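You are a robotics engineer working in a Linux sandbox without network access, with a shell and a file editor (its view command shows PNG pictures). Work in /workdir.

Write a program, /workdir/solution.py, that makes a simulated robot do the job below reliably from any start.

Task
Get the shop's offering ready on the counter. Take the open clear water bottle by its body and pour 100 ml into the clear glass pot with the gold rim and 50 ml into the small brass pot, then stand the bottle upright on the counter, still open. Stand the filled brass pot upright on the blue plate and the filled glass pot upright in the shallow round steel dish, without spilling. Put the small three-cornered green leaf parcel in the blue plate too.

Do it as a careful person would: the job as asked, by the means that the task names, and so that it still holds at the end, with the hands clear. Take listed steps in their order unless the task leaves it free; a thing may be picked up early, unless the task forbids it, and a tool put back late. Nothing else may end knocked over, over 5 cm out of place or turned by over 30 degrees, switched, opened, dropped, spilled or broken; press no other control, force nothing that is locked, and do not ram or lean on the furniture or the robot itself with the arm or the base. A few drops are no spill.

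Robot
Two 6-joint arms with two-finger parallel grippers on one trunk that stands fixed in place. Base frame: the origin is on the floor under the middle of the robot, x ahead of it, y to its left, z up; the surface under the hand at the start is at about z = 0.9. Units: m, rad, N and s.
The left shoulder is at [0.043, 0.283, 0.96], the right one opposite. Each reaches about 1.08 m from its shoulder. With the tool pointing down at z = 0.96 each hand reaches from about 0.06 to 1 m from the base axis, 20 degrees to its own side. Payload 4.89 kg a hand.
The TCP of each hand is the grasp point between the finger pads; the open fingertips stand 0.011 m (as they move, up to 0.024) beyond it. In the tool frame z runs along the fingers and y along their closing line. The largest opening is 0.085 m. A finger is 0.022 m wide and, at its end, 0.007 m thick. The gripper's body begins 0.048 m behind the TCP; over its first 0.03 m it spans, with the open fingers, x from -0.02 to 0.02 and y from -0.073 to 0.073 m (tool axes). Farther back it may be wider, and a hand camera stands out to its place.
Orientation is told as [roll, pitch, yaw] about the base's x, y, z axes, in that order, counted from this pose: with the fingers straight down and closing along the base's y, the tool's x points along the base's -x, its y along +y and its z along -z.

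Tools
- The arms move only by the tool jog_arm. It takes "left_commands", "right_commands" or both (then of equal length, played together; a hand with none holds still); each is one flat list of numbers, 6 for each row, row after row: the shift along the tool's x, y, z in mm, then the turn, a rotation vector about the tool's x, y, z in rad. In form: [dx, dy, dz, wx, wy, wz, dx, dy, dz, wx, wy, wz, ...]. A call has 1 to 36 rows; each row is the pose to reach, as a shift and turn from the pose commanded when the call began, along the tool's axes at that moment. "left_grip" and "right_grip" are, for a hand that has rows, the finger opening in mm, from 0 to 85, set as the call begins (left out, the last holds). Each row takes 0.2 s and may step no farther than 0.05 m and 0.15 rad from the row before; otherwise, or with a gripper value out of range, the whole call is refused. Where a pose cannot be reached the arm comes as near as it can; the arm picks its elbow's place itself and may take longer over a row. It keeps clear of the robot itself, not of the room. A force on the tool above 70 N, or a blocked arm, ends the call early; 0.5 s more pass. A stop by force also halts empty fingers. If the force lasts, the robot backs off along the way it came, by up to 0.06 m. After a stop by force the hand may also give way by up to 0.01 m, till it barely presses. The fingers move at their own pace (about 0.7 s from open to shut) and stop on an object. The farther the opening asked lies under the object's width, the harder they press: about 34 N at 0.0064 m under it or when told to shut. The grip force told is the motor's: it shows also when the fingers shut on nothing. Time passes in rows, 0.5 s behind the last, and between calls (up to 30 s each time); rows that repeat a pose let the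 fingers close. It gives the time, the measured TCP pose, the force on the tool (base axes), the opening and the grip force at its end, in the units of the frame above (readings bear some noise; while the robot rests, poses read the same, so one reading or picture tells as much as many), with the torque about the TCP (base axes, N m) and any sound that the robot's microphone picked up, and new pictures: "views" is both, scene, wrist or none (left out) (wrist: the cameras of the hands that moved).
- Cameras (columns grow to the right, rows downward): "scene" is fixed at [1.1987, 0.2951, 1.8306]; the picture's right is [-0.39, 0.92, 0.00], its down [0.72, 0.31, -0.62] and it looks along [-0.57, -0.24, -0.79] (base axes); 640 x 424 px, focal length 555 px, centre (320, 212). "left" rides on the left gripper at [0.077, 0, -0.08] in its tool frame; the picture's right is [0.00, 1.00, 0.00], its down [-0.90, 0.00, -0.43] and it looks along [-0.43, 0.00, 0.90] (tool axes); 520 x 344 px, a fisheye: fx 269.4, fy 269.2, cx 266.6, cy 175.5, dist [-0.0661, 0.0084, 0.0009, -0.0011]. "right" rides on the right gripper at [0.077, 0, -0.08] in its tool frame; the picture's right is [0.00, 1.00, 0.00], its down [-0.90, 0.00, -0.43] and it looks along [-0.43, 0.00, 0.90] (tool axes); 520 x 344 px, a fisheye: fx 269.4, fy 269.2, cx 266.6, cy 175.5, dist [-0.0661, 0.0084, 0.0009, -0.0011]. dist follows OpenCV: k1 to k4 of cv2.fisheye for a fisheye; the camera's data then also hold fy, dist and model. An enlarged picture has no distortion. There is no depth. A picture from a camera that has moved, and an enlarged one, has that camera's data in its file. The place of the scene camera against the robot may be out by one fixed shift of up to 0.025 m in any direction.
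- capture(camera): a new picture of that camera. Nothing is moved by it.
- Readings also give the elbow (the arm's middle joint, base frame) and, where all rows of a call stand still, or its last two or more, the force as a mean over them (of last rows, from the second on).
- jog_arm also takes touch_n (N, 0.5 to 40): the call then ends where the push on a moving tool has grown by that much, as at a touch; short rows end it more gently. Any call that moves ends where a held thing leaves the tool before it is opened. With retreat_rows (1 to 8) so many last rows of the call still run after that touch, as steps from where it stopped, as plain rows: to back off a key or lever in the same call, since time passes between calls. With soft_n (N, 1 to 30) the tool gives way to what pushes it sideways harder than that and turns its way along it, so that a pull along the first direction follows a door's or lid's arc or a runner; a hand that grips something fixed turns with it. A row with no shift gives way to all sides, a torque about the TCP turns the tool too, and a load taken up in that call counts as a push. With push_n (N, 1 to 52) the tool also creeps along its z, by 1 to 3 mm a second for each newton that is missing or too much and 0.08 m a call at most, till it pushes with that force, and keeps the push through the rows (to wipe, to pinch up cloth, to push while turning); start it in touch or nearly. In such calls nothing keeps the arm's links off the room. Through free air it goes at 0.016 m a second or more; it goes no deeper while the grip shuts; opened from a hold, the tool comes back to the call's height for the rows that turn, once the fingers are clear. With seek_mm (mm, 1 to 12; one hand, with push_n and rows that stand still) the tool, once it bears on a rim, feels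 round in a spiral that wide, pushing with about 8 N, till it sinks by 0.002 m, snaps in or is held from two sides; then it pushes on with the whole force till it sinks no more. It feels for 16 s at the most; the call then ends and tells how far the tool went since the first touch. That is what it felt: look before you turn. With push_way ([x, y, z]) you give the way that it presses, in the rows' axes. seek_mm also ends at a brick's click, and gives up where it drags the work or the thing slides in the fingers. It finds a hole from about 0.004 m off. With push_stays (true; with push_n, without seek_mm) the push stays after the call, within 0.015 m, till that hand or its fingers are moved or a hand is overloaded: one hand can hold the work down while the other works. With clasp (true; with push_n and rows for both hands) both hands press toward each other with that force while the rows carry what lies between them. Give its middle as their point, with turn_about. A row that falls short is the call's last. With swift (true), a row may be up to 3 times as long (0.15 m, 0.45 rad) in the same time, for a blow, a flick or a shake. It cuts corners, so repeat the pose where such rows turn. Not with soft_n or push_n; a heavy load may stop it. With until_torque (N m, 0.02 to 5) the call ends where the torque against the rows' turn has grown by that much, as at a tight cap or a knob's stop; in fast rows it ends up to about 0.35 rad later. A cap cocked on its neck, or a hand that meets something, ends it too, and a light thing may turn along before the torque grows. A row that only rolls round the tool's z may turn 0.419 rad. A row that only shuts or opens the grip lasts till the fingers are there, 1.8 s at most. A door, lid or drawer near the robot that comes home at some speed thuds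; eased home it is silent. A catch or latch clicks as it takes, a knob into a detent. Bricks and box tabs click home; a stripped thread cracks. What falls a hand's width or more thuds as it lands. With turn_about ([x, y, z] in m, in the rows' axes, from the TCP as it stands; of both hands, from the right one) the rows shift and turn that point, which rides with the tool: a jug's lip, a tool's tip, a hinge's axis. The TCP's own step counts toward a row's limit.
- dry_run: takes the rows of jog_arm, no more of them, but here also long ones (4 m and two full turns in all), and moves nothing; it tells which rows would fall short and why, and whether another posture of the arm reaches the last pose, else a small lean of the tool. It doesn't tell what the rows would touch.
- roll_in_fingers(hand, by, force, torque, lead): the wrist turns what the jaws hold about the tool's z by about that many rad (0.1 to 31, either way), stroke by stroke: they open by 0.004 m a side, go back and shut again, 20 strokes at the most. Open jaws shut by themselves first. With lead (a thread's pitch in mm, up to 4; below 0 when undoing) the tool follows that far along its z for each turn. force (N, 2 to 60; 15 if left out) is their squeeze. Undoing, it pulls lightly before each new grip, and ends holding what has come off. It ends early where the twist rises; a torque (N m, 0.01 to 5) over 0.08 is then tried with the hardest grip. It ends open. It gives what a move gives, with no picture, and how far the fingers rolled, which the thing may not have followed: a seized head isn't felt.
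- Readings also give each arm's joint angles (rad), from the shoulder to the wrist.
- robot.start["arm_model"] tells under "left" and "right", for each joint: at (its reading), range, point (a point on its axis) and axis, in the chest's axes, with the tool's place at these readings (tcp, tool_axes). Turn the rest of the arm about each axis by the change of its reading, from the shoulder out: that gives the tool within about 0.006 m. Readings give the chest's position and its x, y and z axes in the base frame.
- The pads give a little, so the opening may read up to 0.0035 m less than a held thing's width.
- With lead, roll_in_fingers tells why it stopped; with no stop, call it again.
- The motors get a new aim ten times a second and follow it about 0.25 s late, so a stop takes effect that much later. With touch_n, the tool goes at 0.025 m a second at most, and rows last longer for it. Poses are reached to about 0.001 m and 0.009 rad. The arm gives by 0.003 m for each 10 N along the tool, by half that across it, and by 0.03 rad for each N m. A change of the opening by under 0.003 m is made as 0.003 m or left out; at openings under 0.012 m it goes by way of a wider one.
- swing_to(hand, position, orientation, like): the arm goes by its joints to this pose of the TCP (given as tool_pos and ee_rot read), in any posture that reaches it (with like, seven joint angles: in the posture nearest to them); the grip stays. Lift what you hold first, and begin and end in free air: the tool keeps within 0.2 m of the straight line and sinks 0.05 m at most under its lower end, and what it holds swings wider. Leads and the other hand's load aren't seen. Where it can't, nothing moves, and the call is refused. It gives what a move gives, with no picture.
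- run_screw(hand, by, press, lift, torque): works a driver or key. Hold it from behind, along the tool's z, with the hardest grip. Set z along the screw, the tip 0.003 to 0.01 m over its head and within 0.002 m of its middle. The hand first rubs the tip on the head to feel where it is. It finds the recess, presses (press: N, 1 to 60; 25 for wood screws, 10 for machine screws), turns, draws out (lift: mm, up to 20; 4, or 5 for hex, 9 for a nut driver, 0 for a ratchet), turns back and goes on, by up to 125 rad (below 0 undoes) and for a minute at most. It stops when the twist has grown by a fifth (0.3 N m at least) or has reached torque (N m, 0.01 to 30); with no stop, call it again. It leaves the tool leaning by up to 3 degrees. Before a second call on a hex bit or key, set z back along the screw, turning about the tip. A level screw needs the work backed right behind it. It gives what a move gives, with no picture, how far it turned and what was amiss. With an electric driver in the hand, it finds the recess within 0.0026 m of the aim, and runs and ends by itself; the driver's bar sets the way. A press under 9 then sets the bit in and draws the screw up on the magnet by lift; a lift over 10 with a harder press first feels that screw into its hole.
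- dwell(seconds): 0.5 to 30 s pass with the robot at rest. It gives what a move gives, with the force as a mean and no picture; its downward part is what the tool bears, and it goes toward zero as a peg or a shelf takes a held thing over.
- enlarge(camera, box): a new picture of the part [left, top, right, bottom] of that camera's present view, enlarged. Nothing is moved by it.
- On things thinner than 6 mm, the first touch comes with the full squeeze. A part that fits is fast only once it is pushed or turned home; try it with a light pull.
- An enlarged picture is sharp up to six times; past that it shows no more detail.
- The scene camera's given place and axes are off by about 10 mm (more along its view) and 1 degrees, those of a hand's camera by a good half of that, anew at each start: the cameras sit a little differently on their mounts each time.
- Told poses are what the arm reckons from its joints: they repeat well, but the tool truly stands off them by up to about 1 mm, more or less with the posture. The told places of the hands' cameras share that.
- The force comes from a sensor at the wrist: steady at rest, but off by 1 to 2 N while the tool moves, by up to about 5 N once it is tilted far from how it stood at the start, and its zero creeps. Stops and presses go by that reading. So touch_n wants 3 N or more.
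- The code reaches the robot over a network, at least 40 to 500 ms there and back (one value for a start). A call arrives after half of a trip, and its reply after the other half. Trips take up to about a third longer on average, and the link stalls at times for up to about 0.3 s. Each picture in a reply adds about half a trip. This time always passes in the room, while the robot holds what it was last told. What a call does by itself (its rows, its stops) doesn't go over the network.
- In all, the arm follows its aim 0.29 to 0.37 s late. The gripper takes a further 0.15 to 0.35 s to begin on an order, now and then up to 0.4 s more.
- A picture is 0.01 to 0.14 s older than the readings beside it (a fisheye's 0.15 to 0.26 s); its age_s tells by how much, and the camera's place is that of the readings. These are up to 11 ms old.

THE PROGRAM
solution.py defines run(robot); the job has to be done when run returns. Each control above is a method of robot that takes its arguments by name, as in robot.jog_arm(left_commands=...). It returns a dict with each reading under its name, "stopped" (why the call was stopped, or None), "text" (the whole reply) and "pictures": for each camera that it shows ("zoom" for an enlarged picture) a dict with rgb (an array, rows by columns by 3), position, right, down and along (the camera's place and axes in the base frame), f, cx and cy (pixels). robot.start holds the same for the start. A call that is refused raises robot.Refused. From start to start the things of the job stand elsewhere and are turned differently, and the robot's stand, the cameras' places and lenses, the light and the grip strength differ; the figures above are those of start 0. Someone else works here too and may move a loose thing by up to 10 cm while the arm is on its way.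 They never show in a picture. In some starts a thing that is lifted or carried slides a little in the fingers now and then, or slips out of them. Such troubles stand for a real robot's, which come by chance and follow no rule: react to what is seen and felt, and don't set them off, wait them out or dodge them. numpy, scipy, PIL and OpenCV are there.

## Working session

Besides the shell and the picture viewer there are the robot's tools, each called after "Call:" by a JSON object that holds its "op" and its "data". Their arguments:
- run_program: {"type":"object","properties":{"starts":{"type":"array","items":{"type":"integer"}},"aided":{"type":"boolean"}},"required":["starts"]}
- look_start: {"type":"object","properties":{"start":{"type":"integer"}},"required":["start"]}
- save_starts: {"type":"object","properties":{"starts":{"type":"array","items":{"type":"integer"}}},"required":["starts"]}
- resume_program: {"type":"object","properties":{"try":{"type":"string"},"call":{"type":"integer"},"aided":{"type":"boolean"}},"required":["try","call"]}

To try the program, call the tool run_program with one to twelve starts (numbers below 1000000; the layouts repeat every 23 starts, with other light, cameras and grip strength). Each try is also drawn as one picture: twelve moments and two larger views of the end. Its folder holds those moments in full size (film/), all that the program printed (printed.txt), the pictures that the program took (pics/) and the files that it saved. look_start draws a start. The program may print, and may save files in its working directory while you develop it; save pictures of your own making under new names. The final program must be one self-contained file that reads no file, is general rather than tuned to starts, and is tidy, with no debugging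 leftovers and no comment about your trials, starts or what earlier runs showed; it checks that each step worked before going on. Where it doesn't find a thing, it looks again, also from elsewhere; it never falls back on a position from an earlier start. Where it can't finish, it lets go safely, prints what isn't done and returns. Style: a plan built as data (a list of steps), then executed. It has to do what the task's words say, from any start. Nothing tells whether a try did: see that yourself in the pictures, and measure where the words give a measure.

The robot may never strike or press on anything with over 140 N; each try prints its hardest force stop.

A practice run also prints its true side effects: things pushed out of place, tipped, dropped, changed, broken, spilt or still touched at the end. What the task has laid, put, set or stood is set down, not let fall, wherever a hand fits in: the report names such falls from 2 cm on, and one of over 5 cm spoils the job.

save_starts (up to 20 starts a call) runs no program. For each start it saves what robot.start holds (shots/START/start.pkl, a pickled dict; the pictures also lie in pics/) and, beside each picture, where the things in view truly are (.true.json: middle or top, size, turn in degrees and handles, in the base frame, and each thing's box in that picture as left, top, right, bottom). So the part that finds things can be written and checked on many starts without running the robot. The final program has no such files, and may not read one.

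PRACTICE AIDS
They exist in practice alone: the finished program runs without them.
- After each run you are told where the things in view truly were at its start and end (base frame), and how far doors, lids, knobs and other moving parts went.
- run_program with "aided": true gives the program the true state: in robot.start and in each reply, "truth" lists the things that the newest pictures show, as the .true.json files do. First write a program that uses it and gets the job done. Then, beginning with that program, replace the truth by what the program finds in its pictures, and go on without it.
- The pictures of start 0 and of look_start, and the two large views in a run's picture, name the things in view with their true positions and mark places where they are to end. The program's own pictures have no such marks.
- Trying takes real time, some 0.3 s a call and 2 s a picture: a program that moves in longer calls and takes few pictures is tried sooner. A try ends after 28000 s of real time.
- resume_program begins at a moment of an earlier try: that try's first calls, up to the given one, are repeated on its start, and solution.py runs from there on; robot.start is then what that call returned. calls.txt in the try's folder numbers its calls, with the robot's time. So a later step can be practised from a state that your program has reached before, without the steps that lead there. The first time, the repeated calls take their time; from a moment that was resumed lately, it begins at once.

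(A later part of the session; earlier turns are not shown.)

Call:
{"op": "run_program", "data": {"starts": [1140,1141,1142,1143,1144,1145,1146,1147,1148,1149,1150,1151]}}

```text
start 1140: the program ran to its end; ended at 425 s after 322 calls; force stops 0; side effects: none; picture: runs/034_start1140/film.png
truly, at the start (base frame, m): water bottle middle [0.569, -0.066, 1.041], turned 10.0 degrees; glass pot middle [0.527, -0.198, 0.934], turned -20.0 degrees; brass pot middle [0.505, 0.201, 0.93], turned 6.0 degrees; counter top top [0.773, 0.05, 0.9], turned -90.0 degrees; blue plate middle [0.598, 0.418, 0.913], turned 100.0 degrees; parts dish middle [0.529, -0.375, 0.911], turned 70.0 degrees; leaf parcel middle [0.663, 0.051, 0.91], turned -166.0 degrees
truly, at the end (base frame, m): water bottle middle [0.676, -0.108, 1.041], turned 58.0 degrees; glass pot middle [0.528, -0.375, 0.938], turned -51.0 degrees; brass pot middle [0.58, 0.449, 0.934], turned 37.0 degrees; counter top top [0.773, 0.05, 0.9], turned -90.0 degrees; blue plate middle [0.598, 0.418, 0.913], turned 100.0 degrees; parts dish middle [0.529, -0.375, 0.911], turned 70.0 degrees; leaf parcel middle [0.598, 0.393, 0.916], turned -101.0 degrees
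truly, parts that move: small silver reel rotor turns from 0 (shut) to 360 (open) degrees: -0 at the start, -0 to -0 on the way, -0 at the end; small silver reel bail turns from 0 (shut) to 118 (open) degrees: -0 at the start, -0 to -0 on the way, -0 at the end; bronze reel bail turns from 0 (shut) to 118 (open) degrees: -0 at the start, -0 to -0 on the way, -0 at the end; large silver reel bail turns from 0 (shut) to 118 (open) degrees: -0 at the start, -0 to -0 on the way, -0 at the end; large silver reel rotor turns from 0 (shut) to 360 (open) degrees: 0 at the start, 0 to 0 on the way, 0 at the end; medium silver reel rotor turns from 0 (shut) to 360 (open) degrees: -0 at the start, -0 to -0 on the way, -0 at the end; medium silver reel bail turns from 0 (shut) to 118 (open) degrees: -0 at the start, -0 to -0 on the way, -0 at the end; small silver reel crank turns from 0 (shut) to 360 (open) degrees: -0 at the start, -0 to -0 on the way, -0 at the end
Poured 100 ml into the glass pot
Poured 48 ml into the brass pot
The bottle holds 146 ml less than before
Done

start 1141: the program ran to its end; ended at 585 s after 860 calls; force stops 0; side effects: glass pot tipped; spilled 8 ml or g; something was spilt; picture: runs/034_start1141/film.png
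truly, at the start (base frame, m): water bottle middle [0.621, -0.094, 1.041], turned 78.0 degrees; glass pot middle [0.75, -0.307, 0.934], turned 8.0 degrees; brass pot middle [0.68, 0.075, 0.93], turned -27.0 degrees; counter top top [0.823, 0.05, 0.9], turned -90.0 degrees; blue plate middle [0.632, 0.391, 0.913], turned 25.0 degrees; parts dish middle [0.645, -0.503, 0.911], turned 175.0 degrees; leaf parcel middle [0.532, 0.147, 0.91], turned -9.0 degrees
truly, at the end (base frame, m): water bottle middle [0.629, -0.132, 1.041], turned 132.0 degrees; glass pot middle [0.727, -0.413, 0.94], turned 80.0 degrees; brass pot middle [0.633, 0.427, 0.934], turned 3.0 degrees; counter top top [0.823, 0.05, 0.9], turned -90.0 degrees; blue plate middle [0.632, 0.391, 0.913], turned 25.0 degrees; parts dish middle [0.635, -0.523, 0.911], turned 173.0 degrees; leaf parcel middle [0.532, 0.147, 0.91], turned -9.0 degrees
truly, parts that move: large silver reel bail turns from 0 (shut) to 118 (open) degrees: -0 at the start, -0 to -0 on the way, -0 at the end; large silver reel rotor turns from 0 (shut) to 360 (open) degrees: 0 at the start, 0 to 0 on the way, 0 at the end; small silver reel rotor turns from 0 (shut) to 360 (open) degrees: -0 at the start, -0 to -0 on the way, -0 at the end; small silver reel bail turns from 0 (shut) to 118 (open) degrees: -0 at the start, -0 to -0 on the way, -0 at the end; medium silver reel rotor turns from 0 (shut) to 360 (open) degrees: -0 at the start, -0 to -0 on the way, -0 at the end; medium silver reel crank turns from 0 (shut) to 360 (open) degrees: -0 at the start, -0 to -0 on the way, -0 at the end; small silver reel crank turns from 0 (shut) to 360 (open) degrees: -0 at the start, -0 to -0 on the way, -0 at the end; small silver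 reel grip turns from 0 (shut) to 360 (open) degrees: 0 at the start, 0 to 0 on the way, 0 at the end
Poured 101 ml into the glass pot
Poured 52 ml into the brass pot
The bottle holds 152 ml less than before
stand the glass pot in the dish: the glass pot has slipped out of the fingers
stand the glass pot in the dish: the glass pot has fallen and is not seen to stand upright
stand the glass pot in the dish: the glass pot is not to be found
stand the glass pot in the dish: the glass pot is not to be found
stand the glass pot in the dish: the glass pot is not to be found
stand the glass pot in the dish: the glass pot is not to be found
stand the glass pot in the dish: the glass pot is not to be found
stand the glass pot in the dish: the glass pot is not to be found
stand the glass pot in the dish: the glass pot is not to be found
Not done: stand the glass pot in the dish; put the parcel in the plate; clear the hands and check the offering

start 1142: the program ran to its end; ended at 390 s after 333 calls; force stops 0; side effects: none; picture: runs/034_start1142/film.png
truly, at the start (base frame, m): water bottle middle [0.543, -0.081, 1.041], turned -126.0 degrees; glass pot middle [0.566, -0.234, 0.934], turned -127.0 degrees; brass pot middle [0.538, 0.045, 0.93], turned 117.0 degrees; counter top top [0.773, 0.001, 0.9], turned -90.0 degrees; blue plate middle [0.552, 0.528, 0.913], turned 46.0 degrees; parts dish middle [0.478, -0.506, 0.911], turned -2.0 degrees; leaf parcel middle [0.576, 0.258, 0.91], turned 144.0 degrees
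truly, at the end (base frame, m): water bottle middle [0.676, -0.035, 1.041], turned -142.0 degrees; glass pot middle [0.478, -0.507, 0.938], turned -157.0 degrees; brass pot middle [0.552, 0.564, 0.934], turned 176.0 degrees; counter top top [0.773, 0.001, 0.9], turned -90.0 degrees; blue plate middle [0.552, 0.528, 0.913], turned 46.0 degrees; parts dish middle [0.478, -0.506, 0.911], turned -2.0 degrees; leaf parcel middle [0.554, 0.499, 0.917], turned -118.0 degrees
truly, parts that move: bronze reel bail turns from 0 (shut) to 118 (open) degrees: -0 at the start, -0 to -0 on the way, -0 at the end; bronze reel rotor turns from 0 (shut) to 360 (open) degrees: -0 at the start, -0 to -0 on the way, -0 at the end; small silver reel bail turns from 0 (shut) to 118 (open) degrees: -0 at the start, -0 to -0 on the way, -0 at the end; small silver reel rotor turns from 0 (shut) to 360 (open) degrees: -0 at the start, -0 to -0 on the way, -0 at the end; large silver reel bail turns from 0 (shut) to 118 (open) degrees: -0 at the start, -0 to -0 on the way, -0 at the end; medium silver reel rotor turns from 0 (shut) to 360 (open) degrees: -0 at the start, -0 to -0 on the way, -0 at the end; large silver reel rotor turns from 0 (shut) to 360 (open) degrees: 0 at the start, 0 to 0 on the way, 0 at the end; medium silver reel bail turns from 0 (shut) to 118 (open) degrees: -0 at the start, -0 to -0 on the way, -0 at the end
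Poured 98 ml into the glass pot
Poured 50 ml into the brass pot
The bottle holds 147 ml less than before
put the parcel in the plate: the fingers did not get the parcel
Done

start 1143: the program ran to its end; ended at 469 s after 334 calls; force stops 0; side effects: none; picture: runs/034_start1143/film.png
truly, at the start (base frame, m): water bottle middle [0.507, 0.034, 1.041], turned 157.0 degrees; glass pot middle [0.574, -0.212, 0.934], turned 167.0 degrees; brass pot middle [0.708, 0.154, 0.93], turned -168.0 degrees; counter top top [0.773, 0.1, 0.9], turned -90.0 degrees; blue plate middle [0.575, 0.592, 0.913], turned -92.0 degrees; parts dish middle [0.526, -0.438, 0.911], turned 60.0 degrees; leaf parcel middle [0.582, 0.179, 0.91], turned -152.0 degrees
truly, at the end (base frame, m): water bottle middle [0.533, -0.008, 1.041], turned -170.0 degrees; glass pot middle [0.525, -0.438, 0.938], turned 154.0 degrees; brass pot middle [0.575, 0.628, 0.934], turned -153.0 degrees; counter top top [0.773, 0.1, 0.9], turned -90.0 degrees; blue plate middle [0.575, 0.592, 0.913], turned -92.0 degrees; parts dish middle [0.526, -0.438, 0.911], turned 60.0 degrees; leaf parcel middle [0.576, 0.564, 0.916], turned -116.0 degrees
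truly, parts that move: small silver reel rotor turns from 0 (shut) to 360 (open) degrees: -0 at the start, -0 to -0 on the way, -0 at the end; small silver reel bail turns from 0 (shut) to 118 (open) degrees: -0 at the start, -0 to -0 on the way, -0 at the end; large silver reel bail turns from 0 (shut) to 118 (open) degrees: -0 at the start, -0 to -0 on the way, -0 at the end; large silver reel rotor turns from 0 (shut) to 360 (open) degrees: 0 at the start, 0 to 0 on the way, 0 at the end; medium silver reel rotor turns from 0 (shut) to 360 (open) degrees: -0 at the start, -0 to -0 on the way, -0 at the end; medium silver reel bail turns from 0 (shut) to 118 (open) degrees: -0 at the start, -0 to -0 on the way, -0 at the end; medium silver reel crank turns from 0 (shut) to 360 (open) degrees: -0 at the start, -0 to -0 on the way, -0 at the end; bronze reel rotor turns from 0 (shut) to 360 (open) degrees: -0 at the start, -0 to -0 on the way, -0 at the end
Poured 103 ml into the glass pot
Poured 51 ml into the brass pot
The bottle holds 156 ml less than before
Done

start 1144: the program ran to its end; ended at 426 s after 330 calls; force stops 0; side effects: none; picture: runs/034_start1144/film.png
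truly, at the start (base frame, m): water bottle middle [0.637, -0.034, 1.041], turned -131.0 degrees; glass pot middle [0.606, -0.235, 0.934], turned 148.0 degrees; brass pot middle [0.656, 0.204, 0.93], turned 61.0 degrees; counter top top [0.873, 0.051, 0.9], turned -90.0 degrees; blue plate middle [0.626, 0.433, 0.913], turned -173.0 degrees; parts dish middle [0.681, -0.438, 0.911], turned -125.0 degrees; leaf parcel middle [0.78, 0.203, 0.91], turned -179.0 degrees
truly, at the end (base frame, m): water bottle middle [0.652, -0.011, 1.041], turned -102.0 degrees; glass pot middle [0.68, -0.439, 0.938], turned 129.0 degrees; brass pot middle [0.608, 0.463, 0.934], turned 77.0 degrees; counter top top [0.873, 0.051, 0.9], turned -90.0 degrees; blue plate middle [0.626, 0.433, 0.913], turned -173.0 degrees; parts dish middle [0.681, -0.438, 0.911], turned -125.0 degrees; leaf parcel middle [0.644, 0.407, 0.917], turned -88.0 degrees
truly, parts that move: large silver reel bail turns from 0 (shut) to 118 (open) degrees: -0 at the start, -0 to -0 on the way, -0 at the end; large silver reel rotor turns from 0 (shut) to 360 (open) degrees: 0 at the start, 0 to 0 on the way, 0 at the end; small silver reel rotor turns from 0 (shut) to 360 (open) degrees: -0 at the start, -0 to -0 on the way, -0 at the end; small silver reel anti-reverse switch turns from -22 (shut) to 22 (open) degrees: -22 at the start, -22 to -22 on the way, -22 at the end; small silver reel crank turns from 0 (shut) to 360 (open) degrees: -0 at the start, -0 to -0 on the way, -0 at the end; bronze reel rotor turns from 0 (shut) to 360 (open) degrees: -0 at the start, -0 to -0 on the way, -0 at the end; bronze reel bail turns from 0 (shut) to 118 (open) degrees: -0 at the start, -0 to -0 on the way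, -0 at the end; medium silver reel rotor turns from 0 (shut) to 360 (open) degrees: -0 at the start, -0 to -0 on the way, -0 at the end
Poured 99 ml into the glass pot
Poured 49 ml into the brass pot
The bottle holds 151 ml less than before
Done

start 1145: the program ran to its end; ended at 473 s after 349 calls; force stops 0; side effects: none; picture: runs/034_start1145/film.png
truly, at the start (base frame, m): water bottle middle [0.612, -0.145, 1.041], turned -27.0 degrees; glass pot middle [0.475, -0.238, 0.934], turned 12.0 degrees; brass pot middle [0.508, -0.012, 0.93], turned -83.0 degrees; counter top top [0.773, 0.001, 0.9], turned -90.0 degrees; blue plate middle [0.518, 0.531, 0.913], turned -35.0 degrees; parts dish middle [0.583, -0.366, 0.911], turned -94.0 degrees; leaf parcel middle [0.672, 0.072, 0.91], turned 152.0 degrees; bottle cap middle [0.72, -0.1, 0.908], turned -90.0 degrees
truly, at the end (base frame, m): water bottle middle [0.651, -0.154, 1.041], turned -1.0 degrees; glass pot middle [0.582, -0.367, 0.938], turned -18.0 degrees; brass pot middle [0.5, 0.56, 0.934], turned -24.0 degrees; counter top top [0.773, 0.001, 0.9], turned -90.0 degrees; blue plate middle [0.518, 0.531, 0.913], turned -35.0 degrees; parts dish middle [0.583, -0.366, 0.911], turned -94.0 degrees; leaf parcel middle [0.514, 0.506, 0.916], turned -103.0 degrees
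truly, parts that move: bronze reel bail turns from 0 (shut) to 118 (open) degrees: -0 at the start, -0 to -0 on the way, -0 at the end; bronze reel rotor turns from 0 (shut) to 360 (open) degrees: -0 at the start, -0 to -0 on the way, -0 at the end; small silver reel bail turns from 0 (shut) to 118 (open) degrees: -0 at the start, -0 to -0 on the way, -0 at the end; small silver reel rotor turns from 0 (shut) to 360 (open) degrees: -0 at the start, -0 to -0 on the way, -0 at the end; large silver reel bail turns from 0 (shut) to 118 (open) degrees: -0 at the start, -0 to -0 on the way, -0 at the end; large silver reel rotor turns from 0 (shut) to 360 (open) degrees: 0 at the start, 0 to 0 on the way, 0 at the end; medium silver reel rotor turns from 0 (shut) to 360 (open) degrees: -0 at the start, -0 to -0 on the way, -0 at the end; small silver reel crank turns from 0 (shut) to 360 (open) degrees: -0 at the start, -0 to -0 on the way, -0 at the end
Poured 103 ml into the glass pot
Poured 51 ml into the brass pot
The bottle holds 155 ml less than before
Done

start 1146: the program ran to its end; ended at 352 s after 320 calls; force stops 0; side effects: none; picture: runs/034_start1146/film.png
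truly, at the start (base frame, m): water bottle middle [0.693, 0.137, 1.041], turned 56.0 degrees; glass pot middle [0.732, -0.128, 0.934], turned -64.0 degrees; brass pot middle [0.778, 0.245, 0.93], turned 35.0 degrees; counter top top [0.823, 0.1, 0.9], turned -90.0 degrees; blue plate middle [0.609, 0.552, 0.913], turned 18.0 degrees; parts dish middle [0.527, -0.186, 0.911], turned -105.0 degrees; leaf parcel middle [0.551, 0.057, 0.91], turned -112.0 degrees
truly, at the end (base frame, m): water bottle middle [0.75, 0.08, 1.041], turned 38.0 degrees; glass pot middle [0.527, -0.187, 0.938], turned -94.0 degrees; brass pot middle [0.608, 0.587, 0.934], turned 50.0 degrees; counter top top [0.823, 0.1, 0.9], turned -90.0 degrees; blue plate middle [0.609, 0.552, 0.913], turned 18.0 degrees; parts dish middle [0.527, -0.186, 0.911], turned -105.0 degrees; leaf parcel middle [0.593, 0.514, 0.914], turned -43.0 degrees
truly, parts that move: medium silver reel rotor turns from 0 (shut) to 360 (open) degrees: -0 at the start, -0 to -0 on the way, -0 at the end; medium silver reel crank turns from 0 (shut) to 360 (open) degrees: -0 at the start, -0 to -0 on the way, -0 at the end; large silver reel bail turns from 0 (shut) to 118 (open) degrees: -0 at the start, -0 to -0 on the way, -0 at the end; medium silver reel bail turns from 0 (shut) to 118 (open) degrees: -0 at the start, -0 to -0 on the way, -0 at the end; small silver reel rotor turns from 0 (shut) to 360 (open) degrees: -0 at the start, -0 to -0 on the way, -0 at the end; small silver reel crank turns from 0 (shut) to 360 (open) degrees: -0 at the start, -0 to -0 on the way, -0 at the end; small silver reel bail turns from 0 (shut) to 118 (open) degrees: -0 at the start, -0 to -0 on the way, -0 at the end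; bronze reel rotor turns from 0 (shut) to 360 (open) degrees: -0 at the start, -0 to -0 on the way, -0 at the end
Poured 101 ml into the glass pot
Poured 50 ml into the brass pot
The bottle holds 146 ml less than before
Done

start 1147: the program ran to its end; ended at 371 s after 334 calls; force stops 0; side effects: none; picture: runs/034_start1147/film.png
truly, at the start (base frame, m): water bottle middle [0.525, 0.074, 1.041], turned -77.0 degrees; glass pot middle [0.615, -0.153, 0.934], turned 129.0 degrees; brass pot middle [0.711, 0.109, 0.93], turned 173.0 degrees; counter top top [0.773, 0.1, 0.9], turned -90.0 degrees; blue plate middle [0.56, 0.479, 0.913], turned -80.0 degrees; parts dish middle [0.546, -0.322, 0.911], turned -162.0 degrees; leaf parcel middle [0.585, 0.236, 0.91], turned -128.0 degrees
truly, at the end (base frame, m): water bottle middle [0.532, 0.012, 1.041], turned -108.0 degrees; glass pot middle [0.545, -0.321, 0.938], turned 116.0 degrees; brass pot middle [0.559, 0.516, 0.934], turned -171.0 degrees; counter top top [0.773, 0.1, 0.9], turned -90.0 degrees; blue plate middle [0.56, 0.479, 0.913], turned -80.0 degrees; parts dish middle [0.546, -0.322, 0.911], turned -162.0 degrees; leaf parcel middle [0.56, 0.45, 0.917], turned -117.0 degrees
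truly, parts that move: small silver reel rotor turns from 0 (shut) to 360 (open) degrees: -0 at the start, -0 to -0 on the way, -0 at the end; large silver reel bail turns from 0 (shut) to 118 (open) degrees: -0 at the start, -0 to -0 on the way, -0 at the end; medium silver reel rotor turns from 0 (shut) to 360 (open) degrees: -0 at the start, -0 to -0 on the way, -0 at the end; large silver reel rotor turns from 0 (shut) to 360 (open) degrees: 0 at the start, 0 to 0 on the way, 0 at the end; medium silver reel bail turns from 0 (shut) to 118 (open) degrees: -0 at the start, -0 to -0 on the way, -0 at the end; medium silver reel crank turns from 0 (shut) to 360 (open) degrees: -0 at the start, -0 to -0 on the way, -0 at the end; bronze reel rotor turns from 0 (shut) to 360 (open) degrees: -0 at the start, -0 to -0 on the way, -0 at the end; bronze reel bail turns from 0 (shut) to 118 (open) degrees: -0 at the start, -0 to -0 on the way, -0 at the end
Poured 98 ml into the glass pot
Poured 48 ml into the brass pot
The bottle holds 142 ml less than before
Done

start 1148: the program ran to its end; ended at 483 s after 325 calls; force stops 0; side effects: none; picture: runs/034_start1148/film.png
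truly, at the start (base frame, m): water bottle middle [0.473, -0.132, 1.041], turned -66.0 degrees; glass pot middle [0.645, -0.174, 0.934], turned 128.0 degrees; brass pot middle [0.514, 0.014, 0.93], turned 99.0 degrees; counter top top [0.773, 0.051, 0.9], turned -90.0 degrees; blue plate middle [0.554, 0.427, 0.913], turned -138.0 degrees; parts dish middle [0.497, -0.446, 0.911], turned -3.0 degrees; leaf parcel middle [0.497, 0.174, 0.91], turned -50.0 degrees; bottle cap middle [0.72, -0.05, 0.908], turned -90.0 degrees
truly, at the end (base frame, m): water bottle middle [0.675, 0.035, 1.041], turned -118.0 degrees; glass pot middle [0.496, -0.446, 0.938], turned 100.0 degrees; brass pot middle [0.556, 0.464, 0.934], turned 149.0 degrees; counter top top [0.773, 0.051, 0.9], turned -90.0 degrees; blue plate middle [0.554, 0.427, 0.913], turned -138.0 degrees; parts dish middle [0.497, -0.446, 0.911], turned -3.0 degrees; leaf parcel middle [0.537, 0.389, 0.914], turned -44.0 degrees
truly, parts that move: small silver reel rotor turns from 0 (shut) to 360 (open) degrees: -0 at the start, -0 to -0 on the way, -0 at the end; bronze reel bail turns from 0 (shut) to 118 (open) degrees: -0 at the start, -0 to -0 on the way, -0 at the end; large silver reel bail turns from 0 (shut) to 118 (open) degrees: -0 at the start, -0 to -0 on the way, -0 at the end; medium silver reel bail turns from 0 (shut) to 118 (open) degrees: -0 at the start, -0 to -0 on the way, -0 at the end; medium silver reel rotor turns from 0 (shut) to 360 (open) degrees: -0 at the start, -0 to -0 on the way, -0 at the end; large silver reel rotor turns from 0 (shut) to 360 (open) degrees: 0 at the start, 0 to 0 on the way, 0 at the end; bronze reel rotor turns from 0 (shut) to 360 (open) degrees: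 -0 at the start, -0 to -0 on the way, -0 at the end; small silver reel grip turns from 0 (shut) to 360 (open) degrees: 0 at the start, 0 to 0 on the way, 0 at the end
Poured 101 ml into the glass pot
Poured 52 ml into the brass pot
The bottle holds 154 ml less than before
Done

start 1149: the program ran to its end; ended at 484 s after 335 calls; force stops 0; side effects: none; picture: runs/034_start1149/film.png
truly, at the start (base frame, m): water bottle middle [0.655, -0.033, 1.041], turned 92.0 degrees; glass pot middle [0.74, -0.212, 0.934], turned 137.0 degrees; brass pot middle [0.688, 0.115, 0.93], turned 74.0 degrees; counter top top [0.823, 0.101, 0.9], turned -90.0 degrees; blue plate middle [0.582, 0.431, 0.913], turned 14.0 degrees; parts dish middle [0.664, -0.401, 0.911], turned 28.0 degrees; leaf parcel middle [0.554, 0.184, 0.91], turned -89.0 degrees
truly, at the end (base frame, m): water bottle middle [0.628, -0.059, 1.041], turned 118.0 degrees; glass pot middle [0.664, -0.403, 0.938], turned 123.0 degrees; brass pot middle [0.581, 0.466, 0.934], turned 103.0 degrees; counter top top [0.823, 0.101, 0.9], turned -90.0 degrees; blue plate middle [0.582, 0.431, 0.913], turned 14.0 degrees; parts dish middle [0.664, -0.401, 0.911], turned 28.0 degrees; leaf parcel middle [0.563, 0.389, 0.916], turned -43.0 degrees
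truly, parts that move: large silver reel bail turns from 0 (shut) to 118 (open) degrees: -0 at the start, -0 to -0 on the way, -0 at the end; large silver reel rotor turns from 0 (shut) to 360 (open) degrees: 0 at the start, 0 to 0 on the way, 0 at the end; small silver reel rotor turns from 0 (shut) to 360 (open) degrees: -0 at the start, -0 to -0 on the way, -0 at the end; small silver reel bail turns from 0 (shut) to 118 (open) degrees: -0 at the start, -0 to -0 on the way, -0 at the end; medium silver reel rotor turns from 0 (shut) to 360 (open) degrees: -0 at the start, -0 to -0 on the way, -0 at the end; medium silver reel crank turns from 0 (shut) to 360 (open) degrees: -0 at the start, -0 to -0 on the way, -0 at the end; small silver reel crank turns from 0 (shut) to 360 (open) degrees: -0 at the start, -0 to -0 on the way, -0 at the end; bronze reel rotor turns from 0 (shut) to 360 (open) degrees: -0 at the start, -0 to -0 on the way, -0 at the end
Poured 97 ml into the glass pot
Poured 51 ml into the brass pot
The bottle holds 150 ml less than before
Done

start 1150: the program ran to its end; ended at 356 s after 303 calls; force stops 0; side effects: none; picture: runs/034_start1150/film.png
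truly, at the start (base frame, m): water bottle middle [0.647, 0.05, 1.041], turned -74.0 degrees; glass pot middle [0.683, -0.223, 0.934], turned 20.0 degrees; brass pot middle [0.74, 0.186, 0.93], turned 148.0 degrees; counter top top [0.823, 0.05, 0.9], turned -90.0 degrees; blue plate middle [0.714, 0.422, 0.913], turned -95.0 degrees; parts dish middle [0.668, -0.387, 0.911], turned -117.0 degrees; leaf parcel middle [0.533, 0.241, 0.91], turned 128.0 degrees
truly, at the end (base frame, m): water bottle middle [0.651, -0.013, 1.041], turned -71.0 degrees; glass pot middle [0.668, -0.386, 0.938], turned 4.0 degrees; brass pot middle [0.733, 0.455, 0.934], turned 162.0 degrees; counter top top [0.823, 0.05, 0.9], turned -90.0 degrees; blue plate middle [0.714, 0.422, 0.913], turned -95.0 degrees; parts dish middle [0.668, -0.387, 0.911], turned -117.0 degrees; leaf parcel middle [0.703, 0.398, 0.916], turned -147.0 degrees
truly, parts that move: large silver reel bail turns from 0 (shut) to 118 (open) degrees: -0 at the start, -0 to -0 on the way, -0 at the end; large silver reel rotor turns from 0 (shut) to 360 (open) degrees: 0 at the start, 0 to 0 on the way, 0 at the end; medium silver reel rotor turns from 0 (shut) to 360 (open) degrees: -0 at the start, -0 to -0 on the way, -0 at the end; small silver reel rotor turns from 0 (shut) to 360 (open) degrees: -0 at the start, -0 to -0 on the way, -0 at the end; small silver reel bail turns from 0 (shut) to 118 (open) degrees: -0 at the start, -0 to -0 on the way, -0 at the end; small silver reel crank turns from 0 (shut) to 360 (open) degrees: -0 at the start, -0 to -0 on the way, -0 at the end; small silver reel grip turns from 0 (shut) to 360 (open) degrees: 0 at the start, 0 to 0 on the way, 0 at the end; bronze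 reel bail turns from 0 (shut) to 118 (open) degrees: -0 at the start, -0 to -0 on the way, -0 at the end
Poured 100 ml into the glass pot
Poured 51 ml into the brass pot
The bottle holds 151 ml less than before
Done

start 1151: the program ran to its end; ended at 408 s after 334 calls; force stops 0; side effects: none; picture: runs/034_start1151/film.png
truly, at the start (base frame, m): water bottle middle [0.494, -0.121, 1.041], turned 88.0 degrees; glass pot middle [0.491, -0.231, 0.934], turned -35.0 degrees; brass pot middle [0.599, 0.112, 0.93], turned 82.0 degrees; counter top top [0.773, 0.001, 0.9], turned -90.0 degrees; blue plate middle [0.62, 0.364, 0.913], turned -163.0 degrees; parts dish middle [0.607, -0.424, 0.911], turned 74.0 degrees; leaf parcel middle [0.706, 0.123, 0.91], turned 8.0 degrees; bottle cap middle [0.72, -0.1, 0.908], turned -90.0 degrees
truly, at the end (base frame, m): water bottle middle [0.65, -0.137, 1.041], turned 140.0 degrees; glass pot middle [0.607, -0.424, 0.938], turned -65.0 degrees; brass pot middle [0.602, 0.395, 0.934], turned 112.0 degrees; counter top top [0.773, 0.001, 0.9], turned -90.0 degrees; blue plate middle [0.62, 0.364, 0.913], turned -163.0 degrees; parts dish middle [0.607, -0.424, 0.911], turned 74.0 degrees; leaf parcel middle [0.624, 0.319, 0.916], turned -13.0 degrees
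truly, parts that move: bronze reel bail turns from 0 (shut) to 118 (open) degrees: -0 at the start, -0 to -0 on the way, -0 at the end; bronze reel rotor turns from 0 (shut) to 360 (open) degrees: -0 at the start, -0 to -0 on the way, -0 at the end; large silver reel bail turns from 0 (shut) to 118 (open) degrees: -0 at the start, -0 to -0 on the way, -0 at the end; large silver reel rotor turns from 0 (shut) to 360 (open) degrees: 0 at the start, 0 to 0 on the way, 0 at the end; small silver reel rotor turns from 0 (shut) to 360 (open) degrees: -0 at the start, -0 to -0 on the way, -0 at the end; medium silver reel rotor turns from 0 (shut) to 360 (open) degrees: -0 at the start, -0 to -0 on the way, -0 at the end; medium silver reel crank turns from 0 (shut) to 360 (open) degrees: -0 at the start, -0 to -0 on the way, -0 at the end; small silver reel anti-reverse switch turns from -22 (shut) to 22 (open) degrees: -22 at the start, -22 to -22 on the way, -22 at the end
Poured 101 ml into the glass pot
Poured 49 ml into the brass pot
The bottle holds 152 ml less than before
Done
```

```bash
cd /workdir; md5sum solution.py sol.py; ls runs | tail -15; cat runs/034_start1141/printed.txt; wc -l solution.py
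```

```text
8990d18502c1138707a51ed5df40fd59  solution.py
8990d18502c1138707a51ed5df40fd59  sol.py
033_start1137
033_start1138
033_start1139
034_start1140
034_start1141
034_start1142
034_start1143
034_start1144
034_start1145
034_start1146
034_start1147
034_start1148
034_start1149
034_start1150
034_start1151
Poured 101 ml into the glass pot
Poured 52 ml into the brass pot
The bottle holds 152 ml less than before
stand the glass pot in the dish: the glass pot has slipped out of the fingers
stand the glass pot in the dish: the glass pot has fallen and is not seen to stand upright
stand the glass pot in the dish: the glass pot is not to be found
stand the glass pot in the dish: the glass pot is not to be found
stand the glass pot in the dish: the glass pot is not to be found
stand the glass pot in the dish: the glass pot is not to be found
stand the glass pot in the dish: the glass pot is not to be found
stand the glass pot in the dish: the glass pot is not to be found
stand the glass pot in the dish: the glass pot is not to be found
Not done: stand the glass pot in the dish; put the parcel in the plate; clear the hands and check the offering
1865 solution.py
```

View /workdir/runs/034_start1141/film.png

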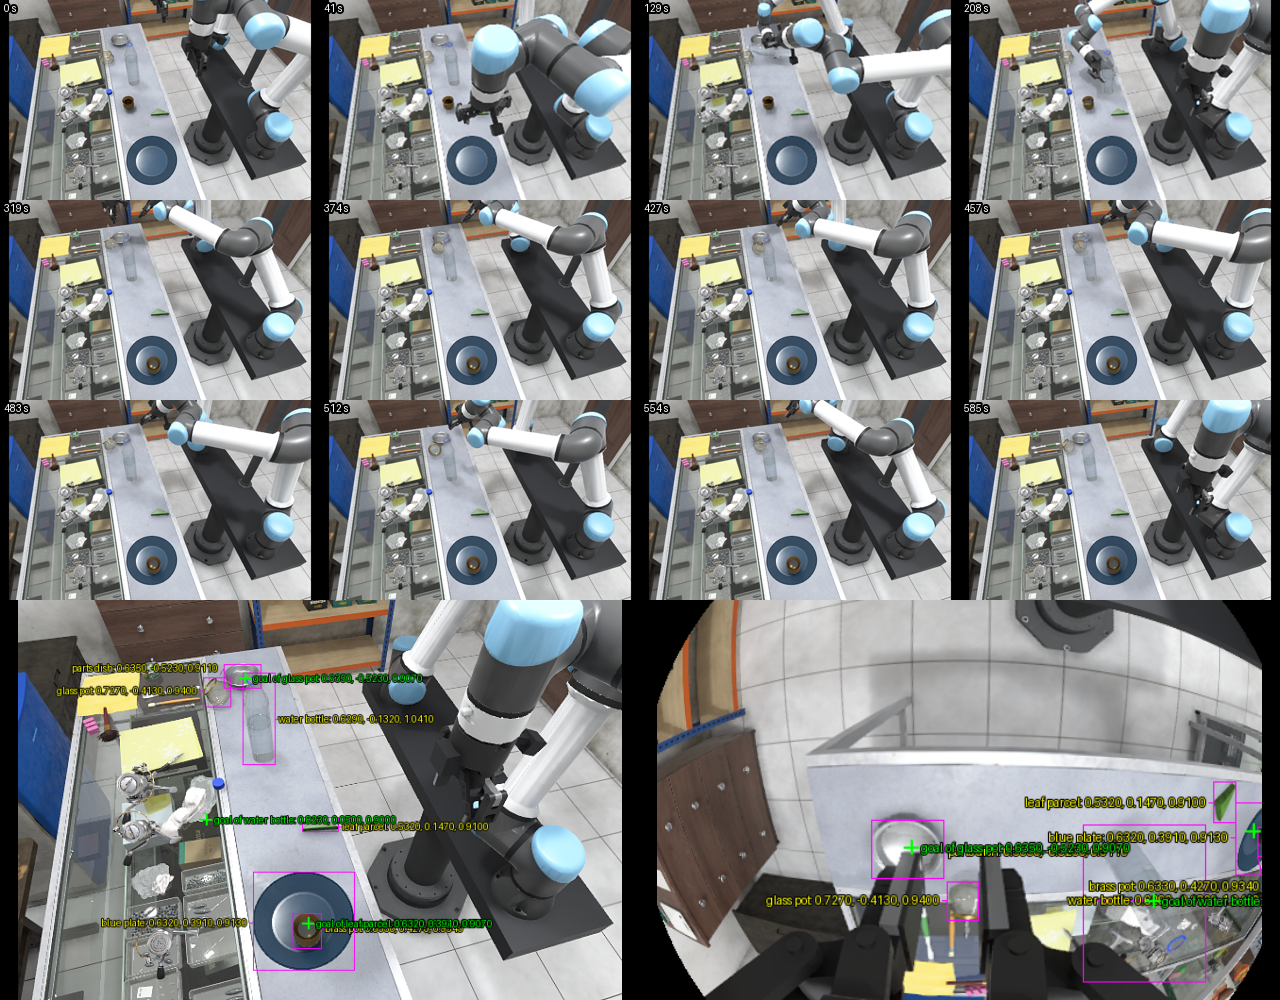

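```bash
cd /workdir; ls runs/034_start1141 runs/034_start1141/film; wc -l runs/034_start1141/calls.txt; awk '{print substr($0,1,200)}' runs/034_start1141/calls.txt | awk 'NR>=1' | grep -n "" | sed -n '150,260p' | cut -c1-160 | head -120
```

```text
runs/034_start1141:
calls.txt
film
film.png
pics
printed.txt
solution.py

runs/034_start1141/film:
00_0s.png
01_41s.png
02_129s.png
03_208s.png
04_319s.png
05_374s.png
06_427s.png
07_457s.png
08_483s.png
09_512s.png
10_554s.png
11_585s.png
860 runs/034_start1141/calls.txt
150:150 164.2 s enlarge
151:151 164.6 s enlarge
152:152 165.9 s jog_arm
153:153 170.7 s jog_arm
154:154 175.6 s jog_arm
155:155 176.8 s jog_arm
156:156 176.9 s enlarge
157:157 177.3 s enlarge
158:158 178.9 s jog_arm
159:159 179.0 s enlarge
160:160 184.8 s jog_arm
161:161 184.9 s enlarge
162:162 185.3 s enlarge
163:163 186.8 s jog_arm
164:164 187.0 s enlarge
165:165 187.3 s enlarge
166:166 188.7 s jog_arm
167:167 192.1 s jog_arm
168:168 197.0 s jog_arm
169:169 198.2 s jog_arm
170:170 198.4 s enlarge
171:171 198.7 s enlarge
172:172 200.3 s jog_arm
173:173 200.5 s enlarge
174:174 200.8 s enlarge
175:175 201.2 s enlarge
176:176 202.2 s dry_run
177:177 207.8 s jog_arm
178:178 207.9 s dry_run
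179:179 212.3 s jog_arm
180:180 212.5 s enlarge
181:181 212.8 s enlarge
182:182 214.3 s jog_arm
183:183 216.6 s jog_arm
184:184 218.6 s jog_arm
185:185 220.3 s jog_arm
186:186 220.5 s enlarge
187:187 220.9 s enlarge
188:188 221.2 s enlarge
189:189 221.5 s enlarge
190:190 221.8 s enlarge
191:191 222.2 s enlarge
192:192 222.6 s enlarge
193:193 222.9 s enlarge
194:194 223.2 s enlarge
195:195 223.5 s enlarge
196:196 223.9 s dry_run
197:197 228.5 s jog_arm
198:198 228.7 s dry_run
199:199 233.5 s jog_arm
200:200 235.3 s jog_arm
201:201 235.5 s enlarge
202:202 235.8 s enlarge
203:203 237.1 s jog_arm
204:204 243.5 s jog_arm
205:205 245.6 s jog_arm
206:206 247.0 s jog_arm
207:207 247.2 s enlarge
208:208 247.5 s enlarge
209:209 247.9 s enlarge
210:210 248.3 s enlarge
211:211 248.7 s dry_run
212:212 251.7 s jog_arm
213:213 253.8 s jog_arm
214:214 254.0 s enlarge
215:215 254.3 s enlarge
216:216 254.7 s dry_run
217:217 259.3 s jog_arm
218:218 261.6 s jog_arm
219:219 261.8 s enlarge
220:220 262.1 s enlarge
221:221 264.2 s jog_arm
222:222 266.0 s jog_arm
223:223 266.1 s enlarge
224:224 266.4 s enlarge
225:225 266.7 s enlarge
226:226 267.1 s enlarge
227:227 267.4 s enlarge
228:228 267.6 s enlarge
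229:229 268.0 s enlarge
230:230 268.3 s enlarge
231:231 268.7 s dry_run
232:232 272.2 s jog_arm
233:233 272.4 s dry_run
234:234 276.6 s jog_arm
235:235 278.2 s jog_arm
236:236 278.4 s enlarge
237:237 278.7 s enlarge
238:238 280.0 s jog_arm
239:239 286.4 s jog_arm
240:240 288.5 s jog_arm
241:241 289.9 s jog_arm
242:242 290.1 s enlarge
243:243 290.4 s dry_run
244:244 294.0 s jog_arm
245:245 296.0 s jog_arm
246:246 296.1 s enlarge
247:247 296.6 s enlarge
248:248 297.0 s dry_run
249:249 299.7 s jog_arm
250:250 301.4 s dwell
251:251 303.5 s jog_arm
252:252 305.3 s jog_arm
253:253 305.4 s enlarge
254:254 305.8 s enlarge
255:255 306.1 s capture
256:256 306.4 s capture
257:257 306.7 s capture
258:258 307.0 s enlarge
259:259 307.4 s enlarge
260:260 307.9 s enlarge
```

```bash
cd /workdir; cat mont.py; ls src; grep -n "^def \|^class \|^    def " src/g*.py src/h*.py | head -100
```

```text
import sys
from PIL import Image, ImageDraw
def mont(fs,out,cols=3,scale=1.0):
    ims=[Image.open(f).convert('RGB') if isinstance(f,str) else Image.fromarray(f) for f in fs]
    ims=[i.resize((int(i.width*scale),int(i.height*scale)),Image.LANCZOS) for i in ims]
    w=max(i.width for i in ims); h=max(i.height for i in ims)
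    W=Image.new('RGB',(w*min(cols,len(ims)),h*((len(ims)+cols-1)//cols)))
    for k,i in enumerate(ims):
        if isinstance(fs[k],str): ImageDraw.Draw(i).text((3,3),fs[k].replace('runs/','').replace('/pics',''),fill=(255,255,0))
        W.paste(i,((k%cols)*w,(k//cols)*h))
    W.save(out)
if __name__=='__main__': mont(sys.argv[3:],'view/a.png',int(sys.argv[1]),float(sys.argv[2]))
a_head.py
b_things.py
c_vision.py
d_arms.py
e_water.py
f_eyes.py
g_planner.py
h_job.py
src/g_planner.py:20:def rest_pose(side):
src/g_planner.py:24:def top_hold(name, yaw):
src/g_planner.py:29:def sampled(poses):
src/g_planner.py:39:def segment_gap(point, start, end):
src/g_planner.py:44:class Stance(namedtuple("Stance", "bearing roll rise")):
src/g_planner.py:47:    def bottle(self, rim, tilt):
src/g_planner.py:60:class Planner:
src/g_planner.py:63:    def __init__(self, hands, eyes):
src/g_planner.py:71:    def other(self, hand):
src/g_planner.py:74:    def room(self, hand, poses, opening=None, load=None, ignore=(), avoid=None):
src/g_planner.py:96:    def costs(self, hand, options, **situation):
src/g_planner.py:103:    def route(self, hand, goal, ignore=()):
src/g_planner.py:135:    def lookout(self, hand, sights, avoid, best_dip, flank):
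src/g_planner.py:159:    def bottle_grasp(self, hand):
src/g_planner.py:169:    def awkward(self, hand, poses):
src/g_planner.py:175:    def stance(self, hand, hold, pot, volume, amount):
src/g_planner.py:194:    def mark_counter(self):
src/g_planner.py:202:    def bottle_spot(self, hand):
src/g_planner.py:225:    def seats(self, name, vessel):
src/g_planner.py:240:    def seat(self, hand, name, hold, ignore=()):
src/g_planner.py:252:    def gate(self, hand, vessel, axes):
src/g_planner.py:267:    def top_grasp(self, hand, name, ignore=()):
src/g_planner.py:278:    def carrier(self, name, ignore=()):
src/g_planner.py:286:    def straddles(self, hand):
src/g_planner.py:292:    def lies_in(self, name, vessel, within=None):
src/h_job.py:20:class Job:
src/h_job.py:23:    def __init__(self, robot):
src/h_job.py:38:    def holder(self, name):
src/h_job.py:41:    def go(self, hand, goal, *onward):
src/h_job.py:54:    def rest(self, hand):
src/h_job.py:57:    def watch(self, hand, sights, avoid, dip, flank=UP):
src/h_job.py:65:    def observe(self, hand, target, on_bottle):
src/h_job.py:70:    def nearer_hand(self, place):
src/h_job.py:73:    def find(self, name):
src/h_job.py:85:    def stayed(self, name, hand, within=STILL):
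src/h_job.py:92:    def glance(self, start, goal):
src/h_job.py:103:    def choose(self, options, what):
src/h_job.py:109:    def seize(self, hand, name, hold):
src/h_job.py:121:    def carrying(self, hand, place):
src/h_job.py:125:    def land(self, hand, place):
src/h_job.py:134:    def let_go(self, hand):
src/h_job.py:141:    def set_down(self, hand, place):
src/h_job.py:149:    def draw_back(self, hand):
src/h_job.py:156:    def recover(self):
src/h_job.py:169:    def give_up(self):
src/h_job.py:179:    def read_level(self):
src/h_job.py:189:    def take_bottle(self):
src/h_job.py:205:    def grasp_bottle(self, hand):
src/h_job.py:219:    def gauge(self, hand, bottle, doubt):
src/h_job.py:231:    def rim(self, pot):
src/h_job.py:234:    def face(self, hand, pot):
src/h_job.py:262:    def tilt(self, hand, stance, rim, goal):
src/h_job.py:268:    def aim(self, hand, stance, pot, rim, tilt):
src/h_job.py:281:    def let_out(self, hand, stance, pot, rim, dose):
src/h_job.py:295:    def book(self, pot, amount):
src/h_job.py:299:    def missing(self, pot):
src/h_job.py:304:    def pour(self, pot):
src/h_job.py:327:    def stand_bottle(self):
src/h_job.py:336:    def take_stock(self):
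src/h_job.py:346:    def make_way(self, name):
src/h_job.py:355:    def take(self, name):
src/h_job.py:372:    def seat(self, hand):
src/h_job.py:376:    def bring(self, hand):
src/h_job.py:391:    def lift_in(self, hand):
src/h_job.py:405:    def check_upright(self, pot):
src/h_job.py:414:    def is_put(self, name):
src/h_job.py:422:    def put(self, name):
src/h_job.py:435:    def survey(self):
src/h_job.py:455:    def finish(self):
src/h_job.py:482:def carry_out(job, step):
src/h_job.py:498:def run(robot):
```

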